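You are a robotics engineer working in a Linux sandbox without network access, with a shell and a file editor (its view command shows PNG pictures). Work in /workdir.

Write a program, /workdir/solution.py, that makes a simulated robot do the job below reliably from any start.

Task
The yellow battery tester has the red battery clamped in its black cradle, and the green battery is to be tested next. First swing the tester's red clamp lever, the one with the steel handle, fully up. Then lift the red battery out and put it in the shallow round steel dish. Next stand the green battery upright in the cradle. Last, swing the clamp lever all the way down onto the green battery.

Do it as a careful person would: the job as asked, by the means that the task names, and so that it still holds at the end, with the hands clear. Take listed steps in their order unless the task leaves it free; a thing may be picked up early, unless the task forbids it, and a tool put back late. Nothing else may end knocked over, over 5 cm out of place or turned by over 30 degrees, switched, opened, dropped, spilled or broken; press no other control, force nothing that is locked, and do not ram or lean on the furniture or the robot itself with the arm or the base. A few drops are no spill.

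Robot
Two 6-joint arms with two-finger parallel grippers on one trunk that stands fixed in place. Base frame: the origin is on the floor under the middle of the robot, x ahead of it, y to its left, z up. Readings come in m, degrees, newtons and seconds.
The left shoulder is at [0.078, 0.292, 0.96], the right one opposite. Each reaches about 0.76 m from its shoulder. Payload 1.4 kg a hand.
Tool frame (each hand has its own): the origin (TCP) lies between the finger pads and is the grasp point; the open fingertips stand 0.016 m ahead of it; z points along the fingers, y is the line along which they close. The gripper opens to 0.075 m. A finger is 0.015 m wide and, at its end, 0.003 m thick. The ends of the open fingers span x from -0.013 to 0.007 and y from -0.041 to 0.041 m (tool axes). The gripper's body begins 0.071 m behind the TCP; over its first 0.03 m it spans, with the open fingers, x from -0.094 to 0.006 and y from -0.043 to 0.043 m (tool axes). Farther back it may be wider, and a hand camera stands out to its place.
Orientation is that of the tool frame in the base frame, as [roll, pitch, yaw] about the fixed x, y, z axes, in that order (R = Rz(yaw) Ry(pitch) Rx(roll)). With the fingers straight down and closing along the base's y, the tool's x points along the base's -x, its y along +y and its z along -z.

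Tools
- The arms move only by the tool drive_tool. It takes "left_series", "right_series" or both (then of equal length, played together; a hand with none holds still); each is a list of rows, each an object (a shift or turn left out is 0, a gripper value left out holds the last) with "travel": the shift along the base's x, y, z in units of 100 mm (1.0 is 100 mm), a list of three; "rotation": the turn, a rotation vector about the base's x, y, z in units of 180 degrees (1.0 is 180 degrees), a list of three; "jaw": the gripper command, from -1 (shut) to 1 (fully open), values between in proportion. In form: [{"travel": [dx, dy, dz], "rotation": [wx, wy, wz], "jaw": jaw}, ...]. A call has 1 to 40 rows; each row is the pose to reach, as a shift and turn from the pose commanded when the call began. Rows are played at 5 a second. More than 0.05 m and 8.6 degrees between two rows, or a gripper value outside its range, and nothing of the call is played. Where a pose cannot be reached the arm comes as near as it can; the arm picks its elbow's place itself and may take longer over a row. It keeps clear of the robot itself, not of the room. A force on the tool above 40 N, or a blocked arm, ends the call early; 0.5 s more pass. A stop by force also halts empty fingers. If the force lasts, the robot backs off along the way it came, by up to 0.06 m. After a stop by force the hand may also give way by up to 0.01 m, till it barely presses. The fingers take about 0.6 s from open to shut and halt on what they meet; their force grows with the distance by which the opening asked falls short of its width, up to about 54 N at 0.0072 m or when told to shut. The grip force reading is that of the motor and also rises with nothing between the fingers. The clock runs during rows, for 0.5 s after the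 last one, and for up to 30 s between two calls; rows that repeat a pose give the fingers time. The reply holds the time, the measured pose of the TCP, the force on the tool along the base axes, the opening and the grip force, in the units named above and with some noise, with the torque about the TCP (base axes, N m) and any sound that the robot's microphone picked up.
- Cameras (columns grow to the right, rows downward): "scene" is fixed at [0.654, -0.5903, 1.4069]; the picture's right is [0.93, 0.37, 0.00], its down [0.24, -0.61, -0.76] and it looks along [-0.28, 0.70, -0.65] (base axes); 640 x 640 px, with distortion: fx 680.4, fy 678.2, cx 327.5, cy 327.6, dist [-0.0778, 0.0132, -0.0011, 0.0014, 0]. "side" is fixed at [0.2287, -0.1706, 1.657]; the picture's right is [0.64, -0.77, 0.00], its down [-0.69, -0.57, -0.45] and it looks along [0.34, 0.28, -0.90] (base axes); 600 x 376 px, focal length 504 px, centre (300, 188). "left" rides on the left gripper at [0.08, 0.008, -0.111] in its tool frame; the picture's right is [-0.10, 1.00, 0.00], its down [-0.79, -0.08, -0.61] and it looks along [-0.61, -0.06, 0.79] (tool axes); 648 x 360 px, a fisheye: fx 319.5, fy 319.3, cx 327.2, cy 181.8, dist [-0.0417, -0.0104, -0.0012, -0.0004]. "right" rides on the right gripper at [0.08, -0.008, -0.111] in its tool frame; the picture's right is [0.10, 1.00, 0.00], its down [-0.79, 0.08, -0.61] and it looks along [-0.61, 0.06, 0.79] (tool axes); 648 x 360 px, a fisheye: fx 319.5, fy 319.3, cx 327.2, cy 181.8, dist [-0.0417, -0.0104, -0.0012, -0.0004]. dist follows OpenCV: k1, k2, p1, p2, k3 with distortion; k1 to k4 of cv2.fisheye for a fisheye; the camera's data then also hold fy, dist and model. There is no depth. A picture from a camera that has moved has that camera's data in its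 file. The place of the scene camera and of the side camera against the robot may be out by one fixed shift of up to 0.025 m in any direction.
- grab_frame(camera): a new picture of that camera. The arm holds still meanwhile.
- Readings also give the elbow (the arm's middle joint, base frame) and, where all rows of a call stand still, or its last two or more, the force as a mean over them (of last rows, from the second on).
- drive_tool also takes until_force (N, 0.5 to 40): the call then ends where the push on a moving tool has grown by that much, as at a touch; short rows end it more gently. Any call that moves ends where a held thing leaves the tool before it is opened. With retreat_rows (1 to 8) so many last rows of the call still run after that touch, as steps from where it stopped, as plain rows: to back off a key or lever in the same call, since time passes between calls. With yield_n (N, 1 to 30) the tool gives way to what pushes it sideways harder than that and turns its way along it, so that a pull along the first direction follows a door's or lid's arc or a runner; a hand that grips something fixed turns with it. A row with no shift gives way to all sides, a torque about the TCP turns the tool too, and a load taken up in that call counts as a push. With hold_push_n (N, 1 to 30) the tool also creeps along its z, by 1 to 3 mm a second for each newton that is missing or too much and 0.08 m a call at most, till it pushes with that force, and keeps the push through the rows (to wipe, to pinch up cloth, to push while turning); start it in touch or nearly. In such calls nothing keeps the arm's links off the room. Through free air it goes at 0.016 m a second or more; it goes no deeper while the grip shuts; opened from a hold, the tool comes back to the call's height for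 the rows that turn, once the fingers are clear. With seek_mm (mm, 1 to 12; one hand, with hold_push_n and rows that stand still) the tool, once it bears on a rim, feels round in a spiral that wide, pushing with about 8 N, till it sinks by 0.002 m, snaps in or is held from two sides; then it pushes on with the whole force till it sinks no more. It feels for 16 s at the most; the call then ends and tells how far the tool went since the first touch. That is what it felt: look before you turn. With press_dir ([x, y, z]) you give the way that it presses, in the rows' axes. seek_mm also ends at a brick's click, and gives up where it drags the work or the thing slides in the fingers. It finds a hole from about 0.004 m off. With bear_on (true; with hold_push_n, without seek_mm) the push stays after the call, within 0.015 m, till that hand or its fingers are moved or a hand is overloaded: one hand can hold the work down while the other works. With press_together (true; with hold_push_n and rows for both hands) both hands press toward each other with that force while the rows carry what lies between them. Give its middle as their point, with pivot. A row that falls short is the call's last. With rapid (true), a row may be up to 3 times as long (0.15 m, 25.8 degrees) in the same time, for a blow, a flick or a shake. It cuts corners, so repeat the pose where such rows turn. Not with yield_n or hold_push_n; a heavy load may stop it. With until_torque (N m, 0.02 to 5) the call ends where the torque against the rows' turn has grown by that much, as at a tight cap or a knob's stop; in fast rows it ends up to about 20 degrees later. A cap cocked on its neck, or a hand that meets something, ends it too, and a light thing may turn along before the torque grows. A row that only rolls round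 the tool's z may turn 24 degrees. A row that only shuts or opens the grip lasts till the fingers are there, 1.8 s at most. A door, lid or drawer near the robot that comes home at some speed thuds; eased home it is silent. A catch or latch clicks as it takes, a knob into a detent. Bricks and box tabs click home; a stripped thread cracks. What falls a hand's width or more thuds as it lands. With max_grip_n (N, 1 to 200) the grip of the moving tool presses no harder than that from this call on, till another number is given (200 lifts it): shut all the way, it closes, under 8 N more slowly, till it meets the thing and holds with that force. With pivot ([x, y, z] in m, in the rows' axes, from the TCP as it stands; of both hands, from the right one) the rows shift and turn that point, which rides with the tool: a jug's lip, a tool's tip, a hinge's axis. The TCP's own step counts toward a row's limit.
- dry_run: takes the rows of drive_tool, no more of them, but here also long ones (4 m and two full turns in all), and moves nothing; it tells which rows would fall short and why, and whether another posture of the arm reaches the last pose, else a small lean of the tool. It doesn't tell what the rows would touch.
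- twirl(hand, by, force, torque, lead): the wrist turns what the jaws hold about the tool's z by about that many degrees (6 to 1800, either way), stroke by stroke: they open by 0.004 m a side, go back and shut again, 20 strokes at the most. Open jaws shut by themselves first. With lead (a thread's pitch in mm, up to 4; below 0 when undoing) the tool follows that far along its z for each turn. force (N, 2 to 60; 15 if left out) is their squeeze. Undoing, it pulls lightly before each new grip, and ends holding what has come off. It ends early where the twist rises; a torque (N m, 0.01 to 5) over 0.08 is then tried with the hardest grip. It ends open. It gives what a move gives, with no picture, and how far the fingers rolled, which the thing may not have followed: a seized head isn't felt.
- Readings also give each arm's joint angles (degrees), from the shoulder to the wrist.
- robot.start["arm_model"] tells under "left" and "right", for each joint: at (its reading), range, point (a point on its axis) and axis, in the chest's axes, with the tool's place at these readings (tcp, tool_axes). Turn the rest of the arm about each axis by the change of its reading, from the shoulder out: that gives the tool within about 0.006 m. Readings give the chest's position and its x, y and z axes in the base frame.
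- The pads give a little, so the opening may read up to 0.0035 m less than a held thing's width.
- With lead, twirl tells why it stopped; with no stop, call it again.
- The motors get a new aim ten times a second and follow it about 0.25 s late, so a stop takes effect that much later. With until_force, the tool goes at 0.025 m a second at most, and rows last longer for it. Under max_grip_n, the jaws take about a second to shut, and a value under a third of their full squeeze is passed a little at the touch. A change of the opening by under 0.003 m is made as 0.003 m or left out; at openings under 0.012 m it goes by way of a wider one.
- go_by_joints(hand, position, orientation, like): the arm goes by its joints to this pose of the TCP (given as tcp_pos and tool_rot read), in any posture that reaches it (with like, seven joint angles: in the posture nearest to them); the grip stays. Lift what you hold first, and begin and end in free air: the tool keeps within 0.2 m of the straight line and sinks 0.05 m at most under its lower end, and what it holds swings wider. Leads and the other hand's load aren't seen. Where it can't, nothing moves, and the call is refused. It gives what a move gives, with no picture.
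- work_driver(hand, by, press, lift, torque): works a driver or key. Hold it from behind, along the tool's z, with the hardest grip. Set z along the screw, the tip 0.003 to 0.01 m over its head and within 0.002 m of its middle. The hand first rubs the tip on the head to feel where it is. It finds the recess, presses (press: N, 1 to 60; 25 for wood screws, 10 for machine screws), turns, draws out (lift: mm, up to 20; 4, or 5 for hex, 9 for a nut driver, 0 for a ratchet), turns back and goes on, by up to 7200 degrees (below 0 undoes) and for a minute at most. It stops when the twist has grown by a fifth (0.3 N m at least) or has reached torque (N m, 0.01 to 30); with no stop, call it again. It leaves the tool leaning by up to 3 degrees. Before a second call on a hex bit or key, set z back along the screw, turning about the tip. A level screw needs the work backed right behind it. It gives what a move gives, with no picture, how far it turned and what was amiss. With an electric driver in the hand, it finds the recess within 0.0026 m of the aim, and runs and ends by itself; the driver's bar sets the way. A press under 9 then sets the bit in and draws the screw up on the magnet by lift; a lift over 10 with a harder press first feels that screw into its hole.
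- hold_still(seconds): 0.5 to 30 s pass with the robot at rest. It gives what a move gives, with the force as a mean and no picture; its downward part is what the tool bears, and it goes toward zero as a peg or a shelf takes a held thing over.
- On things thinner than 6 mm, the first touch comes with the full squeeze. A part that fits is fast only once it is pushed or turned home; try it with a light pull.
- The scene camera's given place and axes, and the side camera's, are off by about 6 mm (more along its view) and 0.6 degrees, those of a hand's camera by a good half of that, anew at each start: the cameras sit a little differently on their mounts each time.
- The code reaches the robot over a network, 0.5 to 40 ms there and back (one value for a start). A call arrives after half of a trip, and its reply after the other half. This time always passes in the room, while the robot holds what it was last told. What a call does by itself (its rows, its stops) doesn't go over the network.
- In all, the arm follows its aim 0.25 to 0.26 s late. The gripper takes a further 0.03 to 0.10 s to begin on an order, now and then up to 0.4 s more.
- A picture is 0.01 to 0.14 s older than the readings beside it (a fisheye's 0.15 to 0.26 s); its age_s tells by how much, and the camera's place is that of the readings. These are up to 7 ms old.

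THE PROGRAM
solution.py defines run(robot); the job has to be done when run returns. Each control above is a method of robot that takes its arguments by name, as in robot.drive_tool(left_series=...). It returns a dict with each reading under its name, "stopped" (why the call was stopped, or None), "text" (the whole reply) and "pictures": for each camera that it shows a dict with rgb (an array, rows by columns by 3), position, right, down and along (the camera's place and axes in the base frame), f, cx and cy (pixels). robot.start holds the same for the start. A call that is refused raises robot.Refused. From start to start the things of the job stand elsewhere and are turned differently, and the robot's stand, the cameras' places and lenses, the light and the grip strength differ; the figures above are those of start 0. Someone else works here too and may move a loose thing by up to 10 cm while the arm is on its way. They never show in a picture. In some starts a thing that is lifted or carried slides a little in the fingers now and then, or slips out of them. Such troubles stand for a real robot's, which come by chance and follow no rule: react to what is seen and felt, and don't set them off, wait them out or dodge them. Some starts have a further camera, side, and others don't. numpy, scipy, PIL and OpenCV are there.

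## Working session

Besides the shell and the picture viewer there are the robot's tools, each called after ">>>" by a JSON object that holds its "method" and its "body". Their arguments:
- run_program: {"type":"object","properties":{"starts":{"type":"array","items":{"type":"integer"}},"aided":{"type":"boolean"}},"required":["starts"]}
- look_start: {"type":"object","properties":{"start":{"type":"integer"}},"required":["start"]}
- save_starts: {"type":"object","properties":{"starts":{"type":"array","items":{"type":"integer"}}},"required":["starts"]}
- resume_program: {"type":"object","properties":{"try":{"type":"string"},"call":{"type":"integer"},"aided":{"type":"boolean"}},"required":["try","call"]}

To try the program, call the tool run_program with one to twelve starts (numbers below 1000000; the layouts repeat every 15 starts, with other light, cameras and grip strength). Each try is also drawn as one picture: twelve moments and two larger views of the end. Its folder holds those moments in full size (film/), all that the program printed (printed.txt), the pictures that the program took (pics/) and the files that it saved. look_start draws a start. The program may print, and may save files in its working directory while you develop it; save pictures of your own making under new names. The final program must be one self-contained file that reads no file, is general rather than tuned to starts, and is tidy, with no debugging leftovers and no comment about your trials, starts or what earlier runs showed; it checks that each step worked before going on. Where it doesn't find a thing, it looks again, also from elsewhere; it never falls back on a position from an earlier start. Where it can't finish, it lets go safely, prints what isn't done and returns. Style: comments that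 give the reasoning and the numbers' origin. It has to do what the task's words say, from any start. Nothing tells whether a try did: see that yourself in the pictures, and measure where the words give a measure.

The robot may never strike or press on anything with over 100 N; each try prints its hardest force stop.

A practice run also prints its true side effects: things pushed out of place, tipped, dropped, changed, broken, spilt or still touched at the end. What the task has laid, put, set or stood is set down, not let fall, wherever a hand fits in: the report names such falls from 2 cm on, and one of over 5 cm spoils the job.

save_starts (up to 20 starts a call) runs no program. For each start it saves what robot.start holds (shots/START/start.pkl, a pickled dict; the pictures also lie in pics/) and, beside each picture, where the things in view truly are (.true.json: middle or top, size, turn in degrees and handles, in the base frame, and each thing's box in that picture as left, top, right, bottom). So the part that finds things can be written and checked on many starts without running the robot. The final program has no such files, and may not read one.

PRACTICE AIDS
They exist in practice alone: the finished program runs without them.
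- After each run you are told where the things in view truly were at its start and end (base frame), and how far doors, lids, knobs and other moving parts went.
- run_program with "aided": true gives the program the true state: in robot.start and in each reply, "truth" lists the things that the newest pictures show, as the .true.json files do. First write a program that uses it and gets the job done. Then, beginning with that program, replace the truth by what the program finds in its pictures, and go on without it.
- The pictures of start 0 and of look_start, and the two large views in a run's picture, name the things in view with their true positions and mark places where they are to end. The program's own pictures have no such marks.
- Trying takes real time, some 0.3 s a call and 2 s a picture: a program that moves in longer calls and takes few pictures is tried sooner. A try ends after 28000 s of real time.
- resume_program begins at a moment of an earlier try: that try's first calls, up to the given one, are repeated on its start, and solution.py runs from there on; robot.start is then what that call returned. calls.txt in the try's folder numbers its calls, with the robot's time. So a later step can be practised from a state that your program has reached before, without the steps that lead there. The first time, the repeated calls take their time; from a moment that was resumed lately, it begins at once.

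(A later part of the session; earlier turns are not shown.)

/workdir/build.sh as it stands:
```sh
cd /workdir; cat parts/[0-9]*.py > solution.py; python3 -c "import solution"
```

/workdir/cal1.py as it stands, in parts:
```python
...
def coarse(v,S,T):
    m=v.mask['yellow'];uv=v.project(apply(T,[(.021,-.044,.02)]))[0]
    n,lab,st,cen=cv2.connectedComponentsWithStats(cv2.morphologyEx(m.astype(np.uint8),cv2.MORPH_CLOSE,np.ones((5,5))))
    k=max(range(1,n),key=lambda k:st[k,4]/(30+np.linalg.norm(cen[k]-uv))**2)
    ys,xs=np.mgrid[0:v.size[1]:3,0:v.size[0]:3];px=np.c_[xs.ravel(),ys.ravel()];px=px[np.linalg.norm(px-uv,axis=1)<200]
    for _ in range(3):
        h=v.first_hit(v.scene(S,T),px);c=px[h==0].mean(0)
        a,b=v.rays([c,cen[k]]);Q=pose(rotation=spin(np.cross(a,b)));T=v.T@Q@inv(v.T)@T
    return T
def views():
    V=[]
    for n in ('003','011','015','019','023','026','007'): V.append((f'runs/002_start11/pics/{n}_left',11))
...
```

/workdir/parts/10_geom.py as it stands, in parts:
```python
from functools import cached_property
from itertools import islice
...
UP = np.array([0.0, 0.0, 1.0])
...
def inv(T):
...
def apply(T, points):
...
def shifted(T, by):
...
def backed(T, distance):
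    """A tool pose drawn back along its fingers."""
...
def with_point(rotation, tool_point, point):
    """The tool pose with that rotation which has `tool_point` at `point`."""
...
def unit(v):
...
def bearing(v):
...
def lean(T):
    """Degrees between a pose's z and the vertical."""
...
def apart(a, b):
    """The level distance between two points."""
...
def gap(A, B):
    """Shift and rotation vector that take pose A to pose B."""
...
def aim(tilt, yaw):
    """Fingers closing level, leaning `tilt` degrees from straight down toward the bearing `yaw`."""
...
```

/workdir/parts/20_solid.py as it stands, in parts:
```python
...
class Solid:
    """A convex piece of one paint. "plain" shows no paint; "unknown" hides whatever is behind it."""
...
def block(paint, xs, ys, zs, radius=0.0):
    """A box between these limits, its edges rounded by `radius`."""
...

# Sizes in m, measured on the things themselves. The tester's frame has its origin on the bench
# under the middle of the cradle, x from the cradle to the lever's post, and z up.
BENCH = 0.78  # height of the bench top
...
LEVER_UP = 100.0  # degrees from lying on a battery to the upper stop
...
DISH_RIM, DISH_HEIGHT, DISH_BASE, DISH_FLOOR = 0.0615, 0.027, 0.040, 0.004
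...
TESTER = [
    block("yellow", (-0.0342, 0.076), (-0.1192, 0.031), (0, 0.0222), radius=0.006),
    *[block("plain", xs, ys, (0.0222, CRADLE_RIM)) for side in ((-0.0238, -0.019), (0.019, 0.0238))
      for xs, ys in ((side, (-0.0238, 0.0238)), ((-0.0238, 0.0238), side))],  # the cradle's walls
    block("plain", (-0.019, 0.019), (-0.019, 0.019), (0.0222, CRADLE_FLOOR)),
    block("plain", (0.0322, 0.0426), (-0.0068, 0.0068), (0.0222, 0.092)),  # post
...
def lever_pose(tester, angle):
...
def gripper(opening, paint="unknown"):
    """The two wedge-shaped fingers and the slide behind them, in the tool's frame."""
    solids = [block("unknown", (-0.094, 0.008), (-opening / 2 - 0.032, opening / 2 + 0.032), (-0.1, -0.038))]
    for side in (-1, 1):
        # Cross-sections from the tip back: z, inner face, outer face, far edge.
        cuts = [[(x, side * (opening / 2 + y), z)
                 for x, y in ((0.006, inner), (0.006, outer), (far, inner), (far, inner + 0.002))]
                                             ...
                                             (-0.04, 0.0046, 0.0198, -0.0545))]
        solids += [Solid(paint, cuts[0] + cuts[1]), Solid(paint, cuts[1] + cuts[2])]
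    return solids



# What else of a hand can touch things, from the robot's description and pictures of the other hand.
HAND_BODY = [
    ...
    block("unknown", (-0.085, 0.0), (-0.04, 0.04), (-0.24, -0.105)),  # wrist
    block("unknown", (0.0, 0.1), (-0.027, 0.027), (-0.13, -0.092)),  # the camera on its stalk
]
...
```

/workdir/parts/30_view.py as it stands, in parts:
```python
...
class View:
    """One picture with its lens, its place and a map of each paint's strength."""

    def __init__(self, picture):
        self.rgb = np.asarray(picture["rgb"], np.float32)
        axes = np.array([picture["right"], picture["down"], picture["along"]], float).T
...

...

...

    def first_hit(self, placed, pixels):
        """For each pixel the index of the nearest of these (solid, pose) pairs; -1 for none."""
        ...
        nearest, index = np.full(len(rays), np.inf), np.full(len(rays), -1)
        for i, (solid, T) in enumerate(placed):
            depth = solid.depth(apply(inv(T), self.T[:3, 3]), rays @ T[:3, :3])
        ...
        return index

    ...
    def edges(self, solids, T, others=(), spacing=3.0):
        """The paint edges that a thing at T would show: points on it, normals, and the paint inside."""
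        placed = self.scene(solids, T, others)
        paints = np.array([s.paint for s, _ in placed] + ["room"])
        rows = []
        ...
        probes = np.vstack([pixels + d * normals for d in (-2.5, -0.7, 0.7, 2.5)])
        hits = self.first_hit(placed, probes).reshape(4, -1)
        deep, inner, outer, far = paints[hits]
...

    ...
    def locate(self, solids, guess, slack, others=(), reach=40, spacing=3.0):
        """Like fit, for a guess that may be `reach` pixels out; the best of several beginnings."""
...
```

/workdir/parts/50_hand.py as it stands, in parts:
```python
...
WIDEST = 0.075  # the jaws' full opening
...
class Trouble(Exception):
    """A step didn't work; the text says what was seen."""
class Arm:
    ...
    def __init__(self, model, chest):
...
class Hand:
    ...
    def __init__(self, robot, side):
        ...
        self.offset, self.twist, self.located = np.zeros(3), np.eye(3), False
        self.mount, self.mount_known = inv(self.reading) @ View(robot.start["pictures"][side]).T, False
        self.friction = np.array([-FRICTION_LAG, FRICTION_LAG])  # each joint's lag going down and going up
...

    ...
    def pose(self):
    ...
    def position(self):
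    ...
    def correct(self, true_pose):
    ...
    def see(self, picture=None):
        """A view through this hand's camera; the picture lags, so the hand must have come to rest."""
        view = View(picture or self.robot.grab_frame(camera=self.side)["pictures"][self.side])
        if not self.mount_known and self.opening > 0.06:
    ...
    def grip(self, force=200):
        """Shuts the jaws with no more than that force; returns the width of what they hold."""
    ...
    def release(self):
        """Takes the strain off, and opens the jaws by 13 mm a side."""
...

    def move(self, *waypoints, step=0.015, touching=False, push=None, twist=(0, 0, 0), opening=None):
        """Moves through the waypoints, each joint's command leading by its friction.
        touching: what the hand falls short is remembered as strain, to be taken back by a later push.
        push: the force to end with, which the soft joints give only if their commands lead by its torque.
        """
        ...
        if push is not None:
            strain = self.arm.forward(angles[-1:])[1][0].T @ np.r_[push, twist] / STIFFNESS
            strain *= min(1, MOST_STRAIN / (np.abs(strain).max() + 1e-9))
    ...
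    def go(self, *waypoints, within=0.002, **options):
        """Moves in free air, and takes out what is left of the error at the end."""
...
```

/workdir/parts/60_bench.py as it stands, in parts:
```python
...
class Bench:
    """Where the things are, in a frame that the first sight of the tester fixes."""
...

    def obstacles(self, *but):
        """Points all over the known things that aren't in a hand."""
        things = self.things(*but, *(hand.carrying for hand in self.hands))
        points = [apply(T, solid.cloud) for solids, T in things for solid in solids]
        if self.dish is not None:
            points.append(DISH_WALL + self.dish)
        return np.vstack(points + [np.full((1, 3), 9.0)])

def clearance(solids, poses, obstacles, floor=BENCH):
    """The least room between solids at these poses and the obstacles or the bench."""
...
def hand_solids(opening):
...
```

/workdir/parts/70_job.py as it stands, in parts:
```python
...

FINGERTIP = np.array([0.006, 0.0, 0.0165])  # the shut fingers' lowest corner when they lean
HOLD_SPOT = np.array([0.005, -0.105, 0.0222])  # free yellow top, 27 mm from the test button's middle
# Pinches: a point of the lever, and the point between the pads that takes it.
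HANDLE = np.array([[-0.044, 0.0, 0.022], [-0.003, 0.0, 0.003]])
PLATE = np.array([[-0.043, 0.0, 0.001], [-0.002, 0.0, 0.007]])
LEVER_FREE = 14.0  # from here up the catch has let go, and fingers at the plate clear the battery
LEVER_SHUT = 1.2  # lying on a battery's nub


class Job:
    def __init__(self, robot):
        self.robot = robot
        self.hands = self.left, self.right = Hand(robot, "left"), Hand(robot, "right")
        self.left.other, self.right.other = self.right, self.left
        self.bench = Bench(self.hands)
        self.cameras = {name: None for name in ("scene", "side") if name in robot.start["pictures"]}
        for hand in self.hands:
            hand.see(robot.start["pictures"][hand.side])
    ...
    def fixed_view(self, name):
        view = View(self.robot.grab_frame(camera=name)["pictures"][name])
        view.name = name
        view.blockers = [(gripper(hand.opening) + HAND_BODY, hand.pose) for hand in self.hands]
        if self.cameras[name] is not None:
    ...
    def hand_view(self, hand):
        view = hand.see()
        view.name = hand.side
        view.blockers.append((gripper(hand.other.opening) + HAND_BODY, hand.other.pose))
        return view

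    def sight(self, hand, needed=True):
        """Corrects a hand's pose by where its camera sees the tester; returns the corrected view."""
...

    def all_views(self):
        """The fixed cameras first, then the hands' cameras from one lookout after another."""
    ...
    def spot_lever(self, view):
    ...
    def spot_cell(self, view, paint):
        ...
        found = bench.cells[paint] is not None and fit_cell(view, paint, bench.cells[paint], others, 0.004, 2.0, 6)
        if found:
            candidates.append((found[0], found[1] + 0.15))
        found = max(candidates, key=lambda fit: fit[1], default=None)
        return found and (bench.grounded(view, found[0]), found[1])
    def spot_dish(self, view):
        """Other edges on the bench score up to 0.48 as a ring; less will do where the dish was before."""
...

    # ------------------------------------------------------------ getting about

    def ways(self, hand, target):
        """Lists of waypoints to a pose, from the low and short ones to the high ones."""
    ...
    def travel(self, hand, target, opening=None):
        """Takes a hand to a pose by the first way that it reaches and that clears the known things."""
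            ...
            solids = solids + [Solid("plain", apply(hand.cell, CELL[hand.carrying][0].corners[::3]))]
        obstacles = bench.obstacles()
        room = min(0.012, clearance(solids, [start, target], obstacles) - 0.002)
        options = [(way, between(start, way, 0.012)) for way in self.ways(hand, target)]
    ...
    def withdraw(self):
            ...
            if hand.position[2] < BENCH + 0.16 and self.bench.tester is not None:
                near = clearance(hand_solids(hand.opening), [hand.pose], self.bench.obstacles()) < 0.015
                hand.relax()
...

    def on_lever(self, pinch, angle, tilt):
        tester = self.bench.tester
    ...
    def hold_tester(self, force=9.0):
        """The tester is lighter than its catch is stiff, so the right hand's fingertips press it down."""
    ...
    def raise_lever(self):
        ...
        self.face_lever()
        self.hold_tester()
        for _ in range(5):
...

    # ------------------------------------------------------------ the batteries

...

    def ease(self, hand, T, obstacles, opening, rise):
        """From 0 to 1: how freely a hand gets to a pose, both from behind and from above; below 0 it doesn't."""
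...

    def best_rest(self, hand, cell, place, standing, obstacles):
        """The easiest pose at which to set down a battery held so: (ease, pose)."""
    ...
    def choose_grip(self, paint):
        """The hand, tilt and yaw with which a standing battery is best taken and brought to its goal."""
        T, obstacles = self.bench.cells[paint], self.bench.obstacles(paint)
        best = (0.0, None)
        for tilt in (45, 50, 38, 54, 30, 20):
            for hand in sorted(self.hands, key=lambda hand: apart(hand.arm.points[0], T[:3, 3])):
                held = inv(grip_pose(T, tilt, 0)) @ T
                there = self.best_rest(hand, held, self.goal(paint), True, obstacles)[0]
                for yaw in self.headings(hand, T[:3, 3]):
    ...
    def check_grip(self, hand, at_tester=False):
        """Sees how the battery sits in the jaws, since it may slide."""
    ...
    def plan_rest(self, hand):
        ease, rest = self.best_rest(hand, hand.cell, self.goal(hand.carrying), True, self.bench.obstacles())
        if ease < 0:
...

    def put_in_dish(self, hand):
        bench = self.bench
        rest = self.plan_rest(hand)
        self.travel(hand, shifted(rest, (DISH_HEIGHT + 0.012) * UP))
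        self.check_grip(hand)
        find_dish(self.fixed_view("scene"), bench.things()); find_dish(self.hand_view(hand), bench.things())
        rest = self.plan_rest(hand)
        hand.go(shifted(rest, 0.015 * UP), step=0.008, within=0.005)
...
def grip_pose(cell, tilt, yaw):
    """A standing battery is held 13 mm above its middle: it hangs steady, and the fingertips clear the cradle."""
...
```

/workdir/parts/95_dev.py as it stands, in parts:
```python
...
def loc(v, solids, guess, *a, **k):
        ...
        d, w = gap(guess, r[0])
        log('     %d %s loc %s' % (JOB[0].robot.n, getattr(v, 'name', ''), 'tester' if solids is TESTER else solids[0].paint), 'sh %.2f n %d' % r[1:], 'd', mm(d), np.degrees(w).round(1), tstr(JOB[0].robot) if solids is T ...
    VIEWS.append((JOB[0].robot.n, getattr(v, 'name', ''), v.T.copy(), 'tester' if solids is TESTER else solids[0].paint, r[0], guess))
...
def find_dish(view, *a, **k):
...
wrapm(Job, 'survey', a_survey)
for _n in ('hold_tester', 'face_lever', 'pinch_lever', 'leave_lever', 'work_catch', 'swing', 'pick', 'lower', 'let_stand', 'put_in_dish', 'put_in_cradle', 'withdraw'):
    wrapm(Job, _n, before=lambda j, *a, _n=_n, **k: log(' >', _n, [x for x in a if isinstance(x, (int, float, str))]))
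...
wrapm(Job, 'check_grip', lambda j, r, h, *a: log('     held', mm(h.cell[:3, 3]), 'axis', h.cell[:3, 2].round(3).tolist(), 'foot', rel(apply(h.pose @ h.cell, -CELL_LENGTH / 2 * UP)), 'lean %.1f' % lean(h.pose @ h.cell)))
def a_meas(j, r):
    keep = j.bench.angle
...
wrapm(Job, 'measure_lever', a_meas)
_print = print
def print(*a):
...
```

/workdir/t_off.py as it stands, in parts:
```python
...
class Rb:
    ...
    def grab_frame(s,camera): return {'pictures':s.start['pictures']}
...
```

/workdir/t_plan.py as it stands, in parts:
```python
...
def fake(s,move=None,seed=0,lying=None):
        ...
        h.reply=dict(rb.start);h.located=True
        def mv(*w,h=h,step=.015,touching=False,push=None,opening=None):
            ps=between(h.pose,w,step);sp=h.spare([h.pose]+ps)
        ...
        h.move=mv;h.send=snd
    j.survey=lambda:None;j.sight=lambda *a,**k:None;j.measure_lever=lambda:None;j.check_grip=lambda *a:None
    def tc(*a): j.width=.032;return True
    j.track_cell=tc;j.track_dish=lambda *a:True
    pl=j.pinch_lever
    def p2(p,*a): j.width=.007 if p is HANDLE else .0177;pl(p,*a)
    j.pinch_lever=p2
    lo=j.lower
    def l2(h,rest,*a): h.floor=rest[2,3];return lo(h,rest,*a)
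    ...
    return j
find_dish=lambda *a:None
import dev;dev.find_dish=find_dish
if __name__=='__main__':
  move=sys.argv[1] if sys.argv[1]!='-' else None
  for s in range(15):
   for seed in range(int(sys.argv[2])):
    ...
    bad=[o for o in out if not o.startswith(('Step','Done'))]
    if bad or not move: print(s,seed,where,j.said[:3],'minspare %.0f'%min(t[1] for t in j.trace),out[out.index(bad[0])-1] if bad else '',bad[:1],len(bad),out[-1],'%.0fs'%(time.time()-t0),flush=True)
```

```bash
cd /workdir && mkdir -p old/v2 && cp parts/*.py old/v2/ && python - <<'E'
import re
def sub(f,a,b,n=1):
    s=open(f).read(); assert s.count(a)>=1,(f,a); open(f,'w').write(s.replace(a,b) if n==0 else s.replace(a,b,n))
S,V,H,B,J='parts/20_solid.py','parts/30_view.py','parts/50_hand.py','parts/60_bench.py','parts/70_job.py'
sub(S,'''    return solids



# What else''','''    return solids


# What else''')
sub(S,'''    block("unknown", (0.0, 0.1), (-0.027, 0.027), (-0.13, -0.092)),  # the camera on its stalk''',
'''    block("unknown", (0.0, 0.1), (-0.02, 0.02), (-0.133, -0.1)),  # the camera on its stalk''')
sub(S,'''# Sizes in m, measured''','''def placed(solids, T):
    return [Solid(solid.paint, apply(T, solid.corners)) for solid in solids]


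# Sizes in m, measured''')
s=open(V).read()
s=s.replace('placed = self.scene','pieces = self.scene').replace('in placed]','in pieces]').replace('first_hit(placed','first_hit(pieces').replace('self, placed, pixels','self, pieces, pixels').replace('enumerate(placed)','enumerate(pieces)')
s=s.replace('''    def __init__(self, picture):
        self.rgb =''','''    def __init__(self, picture, camera):
        self.camera, self.rgb = camera,''')
open(V,'w').write(s)
sub(H,'View(robot.start["pictures"][side]).T','View(robot.start["pictures"][side], side).T')
sub(H,'["pictures"][self.side])','["pictures"][self.side], self.side)')
sub(H,'push=None, twist=(0, 0, 0), opening','push=None, torque=(0, 0, 0), opening')
sub(H,'np.r_[push, twist]','np.r_[push, torque]')
sub(H,'''        push: the force to end with, which the soft joints give only if their commands lead by its torque.''','''        push, torque: what the tool is to exert at the end; the soft joints' commands have to lead for that.''')
sub(B,'''    def obstacles(self, *but):
        """Points all over the known things that aren't in a hand."""
        things = self.things(*but, *(hand.carrying for hand in self.hands))
''','''    def obstacles(self, hand, *but):
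        """Points all over the other hand and the known things that aren't in this one."""
        things = self.things(*but, hand.carrying) + [(hand_solids(hand.other.opening), hand.other.pose)]
''')
sub(B,'return np.vstack(points + [np.full((1, 3), 9.0)])','return np.vstack(points)')
s=open(J).read()
s=s.replace('''View(self.robot.grab_frame(camera=name)["pictures"][name])
        view.name = name
''','''View(self.robot.grab_frame(camera=name)["pictures"][name], name)
''').replace('''        view.name = hand.side
''','').replace('view.name','view.camera')
a=s.index('FINGERTIP = '); b=s.index('class Job')
s=s[:a]+'''FINGERTIP = np.array([0.006, 0.0, 0.0165])  # the shut fingers' lowest corner when they lean
# Free yellow top beside the test button, on the side that the lever's torque would lift (+1: opening).
HOLD_SPOTS = {+1: np.array([-0.018, -0.107, 0.0222]), -1: np.array([0.005, -0.106, 0.0222])}
HOLD_FORCE = 13.0  # N; with the tester's own 4.5 N that outweighs 1.4 N m at the hinge
# Grips on the lever: its point, the point between the pads that takes it, and the width there.
Grip = namedtuple("Grip", "lever tool width")
PLATE = Grip((-0.043, 0.0, 0.001), (-0.002, 0.0, 0.007), 0.0172)  # the red plate's end, by its sides
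HANDLE = Grip((-0.044, 0.0, 0.022), (-0.003, 0.0, 0.003), 0.007)  # the handle's near leg, by its sides
BOTH_LEGS = Grip((-0.029, 0.0, 0.017), (0.0, 0.0, 0.0), 0.04)  # the handle's length, from the left
LEVER_SHUT = 1.2  # degrees, lying on a battery's nub
LEVER_FREE = 14.0  # the catch reaches up to about half of this
MOST_TORQUE = 1.5  # N m; the stiffest catch, 25 N at the handle, takes 1.05


'''+s[b:]
a=s.index('    def sight('); b=s.index('    def all_views')
s=s[:a]+'''    def sight(self, hand, needed=True, close=False):
        """Corrects a hand's pose by where its camera sees the tester; returns the corrected view.

        close: from near the lever the yellow body is out of sight, so what stands on it counts too.
        """
        bench, view = self.bench, self.hand_view(hand)
        parts = ["lever", *filter(bench.seated, bench.cells)] if close else []
        model = TESTER + [solid for solids, T in bench.things(*{"tester", *bench.cells} - {*parts}) if close
                          for solid in placed(solids, inv(bench.tester) @ T)]
        slack = [0.01] * 3 + [3] * 3 if hand.located else [0.025] * 3 + [4] * 3
        T, share, count = view.locate(model, bench.tester, slack, bench.things("tester", *parts),
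                                      80 if close or not hand.located else 40)
        # A hand's error changes slowly; a bigger jump means that the tester has been moved.
        if share < 0.5 or count < 40 or apart(T[:3, 3], bench.tester[:3, 3]) > (0.03 if hand.located else 0.06):
            if needed:
                raise Trouble(f"the {hand.side} camera doesn't see the tester where it was")
            return view
        fix = bench.tester @ inv(T)
        hand.correct(fix @ hand.pose)
        view.T, view.blockers[0] = fix @ view.T, (view.blockers[0][0], hand.pose)
        return view

'''+s[b:]
s=s.replace('obstacles = bench.obstacles()\n        room','obstacles = bench.obstacles(hand)\n        room')
s=s.replace('[hand.pose], self.bench.obstacles())','[hand.pose], self.bench.obstacles(hand))')
s=s.replace('True, self.bench.obstacles())','True, self.bench.obstacles(hand))')
s=s.replace('''        T, obstacles = self.bench.cells[paint], self.bench.obstacles(paint)
        best = (0.0, None)''','''        T, best = self.bench.cells[paint], (0.0, None)''')
s=s.replace('''                held = inv(grip_pose(T, tilt, 0)) @ T
''','''                held, obstacles = inv(grip_pose(T, tilt, 0)) @ T, self.bench.obstacles(hand, paint)
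''')
a=s.index('    def on_lever('); b=s.index('    # ------------------------------------------------------------ the batteries')
s=s[:a]+'''    def hold_tester(self, way):
        """The tester is lighter than its catch is stiff, so the right hand's fingertips press it down."""
        hand, bench = self.right, self.bench
        spot, obstacles = apply(bench.tester, HOLD_SPOTS[way]), bench.obstacles(hand, "tester")
        # The space over the cradle is kept free for the other hand.
        obstacles = np.vstack([obstacles, apply(bench.tester, LEVER_ROOM.cloud)])
        touch = self.easiest(hand, [with_point(bench.tester[:3, :3] @ aim(tilt, yaw), FINGERTIP, spot)
                                    for tilt in (40, 46, 32, 52) for yaw in (50, 65, 35, 80, 20, 5)],
                             obstacles, 0.0, "hold the tester")
        lookout = shifted(backed(touch, 0.04), 0.06 * UP)
        if not hand.located:
            self.travel(hand, shifted(backed(lookout, 0.03), 0.02 * UP), WIDEST)
            self.sight(hand)
        self.travel(hand, lookout, WIDEST)
        self.sight(hand)
        hand.go(shifted(touch, 0.03 * UP), opening=0.0, within=0.004)
        self.sight(hand)
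        hand.go(shifted(touch, 0.008 * UP), step=0.008, within=0.003)
        self.sight(hand)
        hand.move(shifted(touch, -0.002 * UP), step=0.004, touching=True)
        # Leaning the push a little along the fingers spares the weak wrist, and friction still holds it.
        hand.move(shifted(touch, min(hand.position[2] - touch[2, 3], 0) * UP),
                  push=HOLD_FORCE * (0.22 * unit(touch[:3, 2] * (1, 1, 0)) - UP))
        tip = apply(hand.pose, FINGERTIP)
        if apart(tip, spot) > 0.01 or abs(tip[2] - spot[2]) > 0.006:
            raise Trouble("the fingertips didn't come to rest on the tester")

    def face_lever(self):
        """Brings the left hand in front of the lever and measures the lever's angle from there."""
        hand, bench = self.left, self.bench
        lookout = self.easiest(hand, [bench.tester @ pose((-0.075, 0, 0.155), aim(tilt, 0))
                                      for tilt in (35, 42, 50, 25, 58)], bench.obstacles(hand), WIDEST, "face the lever")
        if not hand.located:
            self.travel(hand, shifted(backed(lookout, 0.03), 0.01 * UP), WIDEST)
            self.sight(hand)
        self.travel(hand, lookout, WIDEST)
        found = self.spot_lever(self.sight(hand)) or self.spot_lever(self.fixed_view("scene"))
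        if not found:
            raise Trouble("the lever isn't to be seen")
        bench.angle = found[0]

    def on_lever(self, grip, tilt, yaw=0):
        bench = self.bench
        return with_point(bench.tester[:3, :3] @ aim(tilt, yaw), grip.tool,
                          apply(lever_pose(bench.tester, bench.angle), grip.lever))

    def about_hinge(self, T, degrees):
        return lever_pose(self.bench.tester, degrees) @ inv(lever_pose(self.bench.tester, 0)) @ T

    def take_lever(self, grip, target):
        hand = self.left
        self.travel(hand, backed(target, 0.04), grip.width + 0.024)
        self.sight(hand, needed=False, close=True)
        hand.go(backed(target, 0.022), step=0.008, within=0.003)
        self.sight(hand, close=True)
        hand.go(target, step=0.005)
        if abs(hand.grip() - grip.width) > 0.0045:
            raise Trouble(f"the fingers shut to {hand.opening * 1000:.0f} mm, which isn't the lever's width")

    def leave_lever(self, turned):
        hand, bench = self.left, self.bench
        bench.angle = np.clip(bench.angle + turned, LEVER_SHUT, LEVER_UP)
        hand.release()
        hand.move(backed(hand.pose, 0.04))
        self.face_lever()

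    def stroke(self, grip, to):
        """Turns the lever toward an angle as far as one grip allows.

        The hand holds hard and turns with the lever: a torque doesn't drag the tester as a push would.
        """
        hand, obstacles = self.left, self.bench.obstacles(self.left, "lever")
        whole = to - self.bench.angle
        best = (0.0, None, 0.0)
        for tilt in range(STEEPEST, 0, -6):
            target = self.on_lever(grip, tilt)
            ease = self.ease(hand, target, obstacles, grip.width + 0.024)
            for by in np.linspace(0, whole, int(abs(whole) / 6) + 2)[1:]:
                if ease < 0.3 or not 0 < tilt - by <= STEEPEST:
                    break
                ease = min(ease, self.ease(hand, self.about_hinge(target, by), obstacles, grip.width + 0.026))
                if ease >= 0.3 and abs(by) + 5 * ease > best[0]:
                    best = (abs(by) + 5 * ease, target, by)
        _, target, by = best
        if target is None:
            raise Trouble("the left hand has no room to turn the lever")
        self.take_lever(grip, target)
        hand.move(*[self.about_hinge(hand.pose, a) for a in np.linspace(0, by, int(abs(by) / 3) + 2)[1:]], touching=True)
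        self.leave_lever(by)

    def work_catch(self, way):
        """Turns the lever out of a stiff catch (+1) or into it (-1), holding the handle by both its legs.

        A pinch slips at a third of a N m; this grip doesn't. The torque grows in small steps, each
        counted from where the hand is, so nothing is wound up when the catch gives.
        """
        hand, bench = self.left, self.bench
        target = self.easiest(hand, [self.on_lever(BOTH_LEGS, tilt, yaw)
                                     for yaw in (-84, -76, -68) for tilt in (62, 70, 54, 78, 46)],
                              bench.obstacles(hand, "lever"), 0.066, "grip the handle from the side")
        self.travel(hand, bench.tester @ pose((-0.02, 0.07, 0.17), aim(40, -60)), WIDEST)
        self.sight(hand)
        self.take_lever(BOTH_LEGS, target)
        start, axis = hand.pose, bench.tester[:3, 1]
        # Part of the torque comes from a force at the handle, 29 mm from the hinge. Pressing steadies
        # the tester and lifting does the opposite, so there is more of it on the way down.
        force = 3.0 if way > 0 else -9.0
        # Shutting takes about what opening took; each further try gets more.
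        most = MOST_TORQUE if way > 0 else min(self.catch + 0.3, MOST_TORQUE)
        for self.catch in np.arange(0.2, most + 0.05, 0.1):
            hand.move(self.about_hinge(hand.pose, 0.5 * way), touching=True,
                      push=self.catch * force * UP, torque=self.catch * (way - 0.029 * force) * axis)
            turned = np.degrees(gap(start, hand.pose)[1] @ axis)
            if turned > LEVER_FREE - 1:  # the pads alone give 6 degrees for each N m
                break
        self.leave_lever(turned)

    def raise_lever(self):
        bench = self.bench
        self.face_lever()
        self.hold_tester(+1)
        if bench.angle < LEVER_FREE / 2 and not self.catch:
            self.stroke(HANDLE, LEVER_FREE + 2)
        if bench.angle < LEVER_FREE / 2 - 2:
            self.work_catch(+1)
        for _ in range(5):
            if LEVER_FREE / 2 - 2 <= bench.angle < LEVER_UP - 3:
                self.stroke(HANDLE if bench.angle < 25 else PLATE, LEVER_UP + 3)

    def lower_lever(self):
        bench = self.bench
        self.face_lever()
        self.hold_tester(-1)
        for _ in range(6):
            if bench.angle > 45:
                self.stroke(PLATE, 25)
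            elif bench.angle > LEVER_FREE - 3:
                self.stroke(HANDLE, LEVER_SHUT - 4)
        if LEVER_SHUT + 2 < bench.angle < LEVER_FREE:
            self.work_catch(-1)

'''+s[b:]
# ease and easiest move to "getting about"
a=s.index('    def ease('); b=s.index('    def best_rest')
s=s[:a]+s[b:]
s=s.replace('''    def ways(self, hand, target):''','''    def ease(self, hand, T, obstacles, opening, rise=0.0):
        """From 0 to 1: how freely a hand gets to a pose, from behind and from above; below 0 it doesn't."""
        poses = [T, backed(T, 0.025), backed(T, 0.05), shifted(T, rise * UP)]
        spare = hand.spare(poses).min() / 8
        if spare < 0:
            return spare
        return min(spare, 1, (clearance(hand_solids(opening), poses, obstacles, BENCH - 0.008) - 0.003) / 0.009)

    def easiest(self, hand, poses, obstacles, opening, purpose):
        """The first of these poses that the hand gets to freely, else the best."""
        best = (0.0, None)
        for T in poses:
            ease = self.ease(hand, T, obstacles, opening, 0.025)
            if ease > best[0] + 0.05:
                best = (ease, T)
            if ease > 0.95:
                break
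        if best[1] is None:
            raise Trouble(f"the {hand.side} hand has no reach or no room to {purpose}")
        return best[1]

    def ways(self, hand, target):''')
s=s.replace('''MOST_TORQUE = 1.5''','''STEEPEST = 78  # degrees from straight down at which the hand's camera still hangs 4 cm over the bench
LEVER_ROOM = block("plain", (-0.16, 0.06), (-0.045, 0.045), (0.1, 0.24))
MOST_TORQUE = 1.5''')
s=s.replace('''        self.bench = Bench(self.hands)
''','''        self.bench = Bench(self.hands)
        self.catch = 0.0  # the torque last used on a stiff catch
''')
s=s.replace('''        find_dish(self.fixed_view("scene"), bench.things()); find_dish(self.hand_view(hand), bench.things())
''','')
s=s.replace('''        rest = self.plan_rest(hand)
        self.travel(hand, shifted(rest, (DISH_HEIGHT + 0.012) * UP))
        self.check_grip(hand)
''','''        for _ in range(3):
            self.travel(hand, shifted(self.plan_rest(hand), (DISH_HEIGHT + 0.012) * UP))
            self.check_grip(hand)
            if not self.dish_moved():
                break
''')
s=s.replace('''    def put_in_dish(self, hand):''','''    def dish_moved(self):
        before = self.bench.dish
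        found = next(filter(None, (self.spot_dish(self.fixed_view(name)) for name in self.cameras)), None)
        if not found:
            raise Trouble("the dish isn't to be seen")
        self.bench.dish = found[0]
        return apart(before, found[0]) > 0.008

    def put_in_dish(self, hand):''').replace('''    def put_in_dish(self, hand):
        bench = self.bench
''','''    def put_in_dish(self, hand):
''')
s=s.replace('''        if found:
            candidates.append((found[0], found[1] + 0.15))
''','''        if found:  # a wrong guess of standing or lying isn't to outlast a better sight, though
            candidates.append((found[0], found[1] + 0.03 + 0.06 * (lean(found[0]) < 20)))
''')
open(J,'w').write(s)
sub('parts/10_geom.py','from functools','from collections import namedtuple\nfrom functools')
D='parts/95_dev.py'
s=open(D).read()
s=s.replace('view.name','view.camera').replace("getattr(v, 'name', '')","v.camera").replace("solids is TESTER","solids[0] is TESTER[0]")
s=s.replace("'pinch_lever', 'leave_lever', 'work_catch', 'swing'","'take_lever', 'leave_lever', 'work_catch', 'stroke'")
a=s.index('def a_meas'); b=s.index('_print = print'); s=s[:a]+s[b:]
open(D,'w').write(s)
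s=open('t_plan.py').read()
s=s.replace('touching=False,push=None,opening=None','touching=False,push=None,torque=None,opening=None')
s=s.replace("j.measure_lever=lambda:None;","j.spot_lever=lambda v:(b.angle,1);").replace("j.track_dish=lambda *a:True","j.dish_moved=lambda *a:False")
s=s.replace('''    pl=j.pinch_lever
    def p2(p,*a): j.width=.007 if p is HANDLE else .0177;pl(p,*a)
    j.pinch_lever=p2
''','''    pl=j.take_lever;ll=j.leave_lever;j.strokes=[];j.stiff=True
    def p2(p,T): j.width=p.width;j.g=p;pl(p,T);j.strokes.append('%s%d'%({PLATE:'P',HANDLE:'H',BOTH_LEGS:'S%d/'%bearing(T[:3,2])}[p],180-lean(T)))
    def l3(t):
        if j.g is BOTH_LEGS: t=14 if t>0 else -20
        elif b.angle<3: t=0
        else: t=max(t,7-b.angle)
        ll(t);j.strokes[-1]+='>%d'%b.angle
    j.take_lever=p2;j.leave_lever=l3
    ht=j.hold_tester
    def h2(w): j.width=0;ht(w);T=j.right.pose;j.strokes.append('[%d/%d]'%(180-lean(T),bearing(T[:3,2])))
    j.hold_tester=h2
''').replace("j.said[:3],'minspare","*j.said[:3],*j.strokes[:14],'minspare").replace("find_dish=lambda *a:None\nimport dev;dev.find_dish=find_dish","import dev")
open('t_plan.py','w').write(s)
E
grep -n "View(" *.py | grep -v solution; time python t_plan.py - 1
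```

```text
cal1.py:31:        v=View(loadpic(f));c=truth(s)['battery tester cradle'];G=pose((c[0],c[1],.78));out.append([v,G,G])
cal3.py:14:    st=pickle.load(open(f'shots/{s}/start.pkl','rb'));v=View(st['pictures'][h])
cal3.py:18:    v=View(loadpic(f'runs/002_start11/pics/{n}_left'));im=(255*(np.clip(v.rgb,0,255)/255)**.6).astype(np.uint8)[120:,100:560,::-1]
cal4.py:14:    st=pickle.load(open(f'shots/{s}/start.pkl','rb'));v=View(st['pictures'][h])
cal4.py:21:        tool=pose(m['left_tcp_pos'],turn('xyz',m['left_tool_rot']));v=View(r['pictures']['left']);V.append([v,tool,tool,m['left_opening'],11])
t_find.py:9:        else: v=View(st['pictures'][c]);sl=[.03,.03,.02,.7,.7,20]
0 0  T [0.6  0.07] G [0.   0.09] D [ 0.51 -0.18] l45/-7 l45/-13 [40/80] H78>1 S-84/70>15 H78>50 P78>85 P78>100 minspare 1 Step: swing the lever down ['Trouble: the right hand finds no clear way'] 7 Trouble: the right hand finds no clear way 8s
1 0  T [0.5  0.14] G [-0.14  0.15] D [ 0.37 -0.18] l45/10 l45/43 [40/80] H72>1 S-84/78>15 H78>73 P78>100 [40/80] P17>42 H24>7 S-84/70>1 minspare 1  [] 0 Done. 5s
2 0  T [ 0.55 -0.04] G [0.   0.12] D [ 0.46 -0.26] r54/-1 l45/-24 [40/80] H78>1 S-84/61>15 H78>50 P78>79 P78>100 [40/80] P48>71 P42>36 H42>7 S-84/70>1 minspare 1  [] 0 Done. 5s
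3 0  T [0.55 0.01] G [0.   0.12] D [ 0.46 -0.21] r45/-12 r45/41 [40/80] H78>1 S-84/61>15 H78>56 P78>91 P78>100 [40/80] P42>65 P36>25 H48>7 S-84/70>1 minspare 1  [] 0 Done. 5s
4 0  T [0.5  0.15] G [-0.03  0.15] D [ 0.31 -0.01] l45/11 l45/0 [40/80] H65>1 S-84/61>15 H78>73 P78>100 [40/80] P17>42 H24>7 S-84/70>1 minspare 1  [] 0 Done. 5s
5 0  T [0.55 0.1 ] G [-0.08  0.09] D [ 0.38 -0.17] l45/-6 r45/49 [40/80] H78>1 S-84/78>15 H78>62 P78>100 [40/80] P30>53 P48>25 H48>7 S-84/70>1 minspare -0  [] 0 Done. 6s
6 0  T [0.45 0.12] G [-0.07 -0.01] D [ 0.29 -0.15] l45/-10 l45/-16 [40/80] H65>1 S-84/78>15 H78>79 P72>100 [40/80] P12>36 H30>7 S-84/70>1 minspare 1  [] 0 Done. 6s
7 0  T [0.5  0.04] G [-0.04  0.2 ] D [ 0.37 -0.07] r45/7 l50/-9 [40/80] H78>1 S-84/70>15 H78>67 P78>100 [40/80] P30>53 P48>25 H48>7 S-84/70>1 minspare 2  [] 0 Done. 6s
8 0  T [0.5  0.09] G [-0.07  0.07] D [ 0.35 -0.19] l45/-10 l45/-20 [40/80] H78>1 S-84/78>15 H78>67 P78>100 [40/80] P24>48 P54>25 H48>7 S-84/70>1 minspare 1  [] 0 Done. 6s
9 0  T [0.55 0.16] G [0.   0.12] D [ 0.46 -0.06] l50/0 l50/-2 [40/80] H78>1 S-84/61>15 H78>67 P78>100 [40/80] P24>48 P54>25 H48>7 S-84/70>1 minspare 2  [] 0 Done. 6s
10 0  T [0.5  0.18] G [-0.03  0.15] D [ 0.29 -0.09] l50/0 l50/3 [40/80] H65>1 S-84/61>15 H78>73 P72>100 [40/80] P17>42 H24>7 S-84/70>1 minspare 2  [] 0 Done. 6s
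11 0  T [0.5  0.06] G [0.   0.12] D [ 0.41 -0.16] r45/9 r45/47 [40/80] H78>1 S-84/61>15 H78>67 P78>100 [40/80] P24>48 P54>25 H48>7 S-84/70>1 minspare 1  [] 0 Done. 6s
12 0  T [0.5 0.1] G [-0.03  0.15] D [ 0.41 -0.26] l45/-9 l45/-7 [40/80] H78>1 S-84/61>15 H78>67 P78>100 [40/80] P24>48 P54>25 H48>7 S-84/70>1 minspare 1  [] 0 Done. 6s
13 0  T [0.6  0.11] G [0.   0.12] D [ 0.51 -0.11] [45/65] H78>1 S-84/61 minspare 1 Step: swing the lever up ['Trouble: cannot reach'] 10 Trouble: cannot reach 1s
14 0  T [0.6  0.06] G [0.   0.12] D [ 0.51 -0.16] [40/80] H78>1 S-84/61 minspare 1 Step: swing the lever up ['Trouble: cannot reach'] 10 Trouble: cannot reach 1s
real	1m19.092s
user	1m18.596s
sys	0m0.249s
```

```bash
cd /workdir && python - <<'E'
J='parts/70_job.py'
s=open(J).read()
def sub(a,b):
    global s
    assert a in s,a
    s=s.replace(a,b,1)
sub('''    def easiest(self, hand, poses, obstacles, opening, purpose):
        """The first of these poses that the hand gets to freely, else the best."""
        best = (0.0, None)
        for T in poses:
            ease = self.ease(hand, T, obstacles, opening, 0.025)
''','''    def easiest(self, hand, poses, obstacles, opening, purpose, also=lambda T: T):
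        """The first of these poses that the hand gets to freely, and to `also` of it; else the best."""
        best = (0.0, None)
        for T in poses:
            ease = min(self.ease(hand, P, obstacles, opening) for P in (T, also(T)))
''')
sub('''obstacles, 0.0, "hold the tester")
        lookout = shifted(backed(touch, 0.04), 0.06 * UP)
''','''obstacles, 0.0, "hold the tester", lambda T: shifted(T, 0.07 * UP))
        lookout = shifted(backed(touch, 0.04), 0.06 * UP)
''')
sub('''0.066, "grip the handle from the side")''','''0.066, "grip the handle from the side",
                              lambda T: self.about_hinge(T, 20 if way > 0 else -10))''')
sub("for yaw in (-84, -76, -68) for tilt in (62, 70, 54, 78, 46)","for yaw in (-84, -76, -68) for tilt in (62, 70, 54, 78, 84, 46)")
open(J,'w').write(s)
s=open('t_plan.py').read()
sub("for s in range(15):","for s in (map(int,sys.argv[3:]) if sys.argv[3:] else range(15)):")
open('t_plan.py','w').write(s)
E
time python t_plan.py - 1 0 13 14 2 9
```

```text
0 0  T [0.6  0.07] G [0.   0.09] D [ 0.51 -0.18] l45/-7 l45/-13 [45/65] H78>1 S-68/78>15 H78>50 P78>85 P78>100 [52/19] P42>88 P42>53 P48>25 H48>7 S-84/78>1 minspare 1  [] 0 Done. 8s
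13 0  T [0.6  0.11] G [0.   0.12] D [ 0.51 -0.11] l45/10 l45/-7 [45/65] H78>1 S-68/70>15 H78>56 P78>97 [46/19] P42>91 P36>86 P36>80 P36>74 [46/19] [46/19] [46/19] [46/19] minspare 1 Step: swing the lever down ['Trouble: the left hand has no room to turn the lever'] 7 Trouble: the left hand has no room to turn the lever 13s
14 0  T [0.6  0.06] G [0.   0.12] D [ 0.51 -0.16] l45/-8 l45/-12 [45/65] H78>1 S-68/70>15 H78>50 P78>85 P78>100 [46/19] [46/19] [46/19] [46/19] [46/19] [46/19] [46/19] minspare 1 Step: swing the lever down ['Trouble: the left hand has no room to turn the lever'] 7 Trouble: the left hand has no room to turn the lever 11s
2 0  T [ 0.55 -0.04] G [0.   0.12] D [ 0.46 -0.26] r54/-1 l45/-24 [40/80] H78>1 S-76/61>15 H78>50 P78>79 P78>100 [40/80] P48>71 P42>36 H42>7 S-84/78>1 minspare 1  [] 0 Done. 6s
9 0  T [0.55 0.16] G [0.   0.12] D [ 0.46 -0.06] l50/0 l50/-2 [40/80] H78>1 S-68/54>15 H78>67 P78>100 [46/80] P24>48 P54>25 H48>7 S-84/78>1 minspare 2  [] 0 Done. 7s
real	0m45.522s
user	0m45.231s
sys	0m0.100s
```

```bash
cd /workdir && python - <<'E'
J='parts/70_job.py'
s=open(J).read()
def sub(a,b):
    global s
    assert a in s,a
    s=s.replace(a,b,1)
sub('''# Free yellow top beside the test button, on the side that the lever's torque would lift (+1: opening).
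HOLD_SPOTS = {+1: np.array([-0.018, -0.107, 0.0222]), -1: np.array([0.005, -0.106, 0.0222])}
''','''HOLD_SPOT = np.array([-0.018, -0.107, 0.0222])  # free yellow top, on the side that opening would lift
''')
sub('def hold_tester(self, way)','def hold_tester(self)');sub('HOLD_SPOTS[way]','HOLD_SPOT');sub('hold_tester(+1)','hold_tester()')
sub('''        self.hold_tester(-1)
''','')
sub('''LEVER_FREE = 14.0  # the catch reaches up to about half of this
''','''LEVER_CATCH = 8.0  # the catch acts below this angle
''')
sub('''        hand.move(*[self.about_hinge(hand.pose, a) for a in np.linspace(0, by, int(abs(by) / 3) + 2)[1:]], touching=True)
        self.leave_lever(by)
''','''        start, free = hand.pose, max(by, min(0, LEVER_CATCH - self.bench.angle))
        hand.move(*[self.about_hinge(start, a) for a in np.linspace(0, free, int(abs(free) / 3) + 2)], touching=True)
        if by < free:  # into the catch, with as much force as the wrist can spare
            hand.move(self.about_hinge(start, by), touching=True, push=self.bench.tester[:3, :3] @ PRESS_DOWN * 7)
        self.leave_lever(by)
''')
sub('''        # Part of the torque comes from a force at the handle, 29 mm from the hinge. Pressing steadies
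        # the tester and lifting does the opposite, so there is more of it on the way down.
        force = 3.0 if way > 0 else -9.0
''','''        # For each N m at the hinge a force at the handle: on the way down 10 N keep the tester from
        # tipping, on the way up 3 N spare the wrist. The rest is torque.
        force = bench.tester[:3, :3] @ (3 * UP if way > 0 else 10 * PRESS_DOWN)
        torque = (way - np.cross(bench.tester[:3, :3] @ BOTH_LEGS.lever, force) @ axis) * axis
''')
sub('''push=self.catch * force * UP, torque=self.catch * (way - 0.029 * force) * axis)''','''push=self.catch * force, torque=self.catch * torque)''')
sub('''            if turned > LEVER_FREE - 1:  # the pads alone give 6 degrees for each N m''','''            if turned > LEVER_CATCH + 5:  # more than the pads alone give, at 6 degrees for each N m''')
sub('''        if bench.angle < LEVER_FREE / 2 and not self.catch:
            self.stroke(HANDLE, LEVER_FREE + 2)
        if bench.angle < LEVER_FREE / 2 - 2:
            self.work_catch(+1)
        for _ in range(5):
            if LEVER_FREE / 2 - 2 <= bench.angle < LEVER_UP - 3:
''','''        if bench.angle < LEVER_CATCH - 3 and not self.catch:
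            self.stroke(HANDLE, 2 * LEVER_CATCH)
        if bench.angle < LEVER_CATCH - 3:
            self.work_catch(+1)
        for _ in range(5):
            if LEVER_CATCH - 3 <= bench.angle < LEVER_UP - 3:
''')
sub('''            elif bench.angle > LEVER_FREE - 3:
                self.stroke(HANDLE, LEVER_SHUT - 4)
        if LEVER_SHUT + 2 < bench.angle < LEVER_FREE:''','''            elif bench.angle > LEVER_CATCH + 3:
                self.stroke(HANDLE, LEVER_SHUT - 3)
        if LEVER_SHUT + 2 < bench.angle <= LEVER_CATCH + 3:''')
sub('''STEEPEST =''','''PRESS_DOWN = np.array([0.25, 0.0, -1.0])  # leaning toward the post, against the closing torque's tipping
STEEPEST =''')
open(J,'w').write(s)
s=open('t_plan.py').read()
sub("def h2(w): j.width=0;ht(w)","def h2(): j.width=0;ht()")
open('t_plan.py','w').write(s)
E
time python t_plan.py - 1 0 13 14 2 6 && sh build.sh
```

```text
0 0  T [0.6  0.07] G [0.   0.09] D [ 0.51 -0.18] l45/-7 l45/-13 [45/65] H78>1 S-68/78>15 H78>50 P78>85 P78>100 P42>65 P36>25 H48>7 S-84/78>1 minspare 1  [] 0 Done. 6s
13 0  T [0.6  0.11] G [0.   0.12] D [ 0.51 -0.11] l45/10 l45/-7 [45/65] H78>1 S-68/70>15 H78>56 P78>97 P42>63 P36>25 H48>7 S-84/78>1 minspare 1  [] 0 Done. 6s
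14 0  T [0.6  0.06] G [0.   0.12] D [ 0.51 -0.16] l45/-8 l45/-12 [45/65] H78>1 S-68/70>15 H78>50 P78>85 P78>100 P48>71 P42>36 H36>7 S-84/78>1 minspare 1  [] 0 Done. 6s
2 0  T [ 0.55 -0.04] G [0.   0.12] D [ 0.46 -0.26] r54/-1 l45/-24 [40/80] H78>1 S-76/61>15 H78>50 P78>79 P78>100 P48>71 P42>36 H42>7 S-84/78>1 minspare 1  [] 0 Done. 6s
6 0  T [0.45 0.12] G [-0.07 -0.01] D [ 0.29 -0.15] l45/-10 l45/-16 [40/80] H65>1 S-76/83>15 H78>79 P72>100 P12>36 H30>7 S-84/78>1 minspare 1  [] 0 Done. 5s
real	0m28.917s
user	0m28.612s
sys	0m0.160s
```

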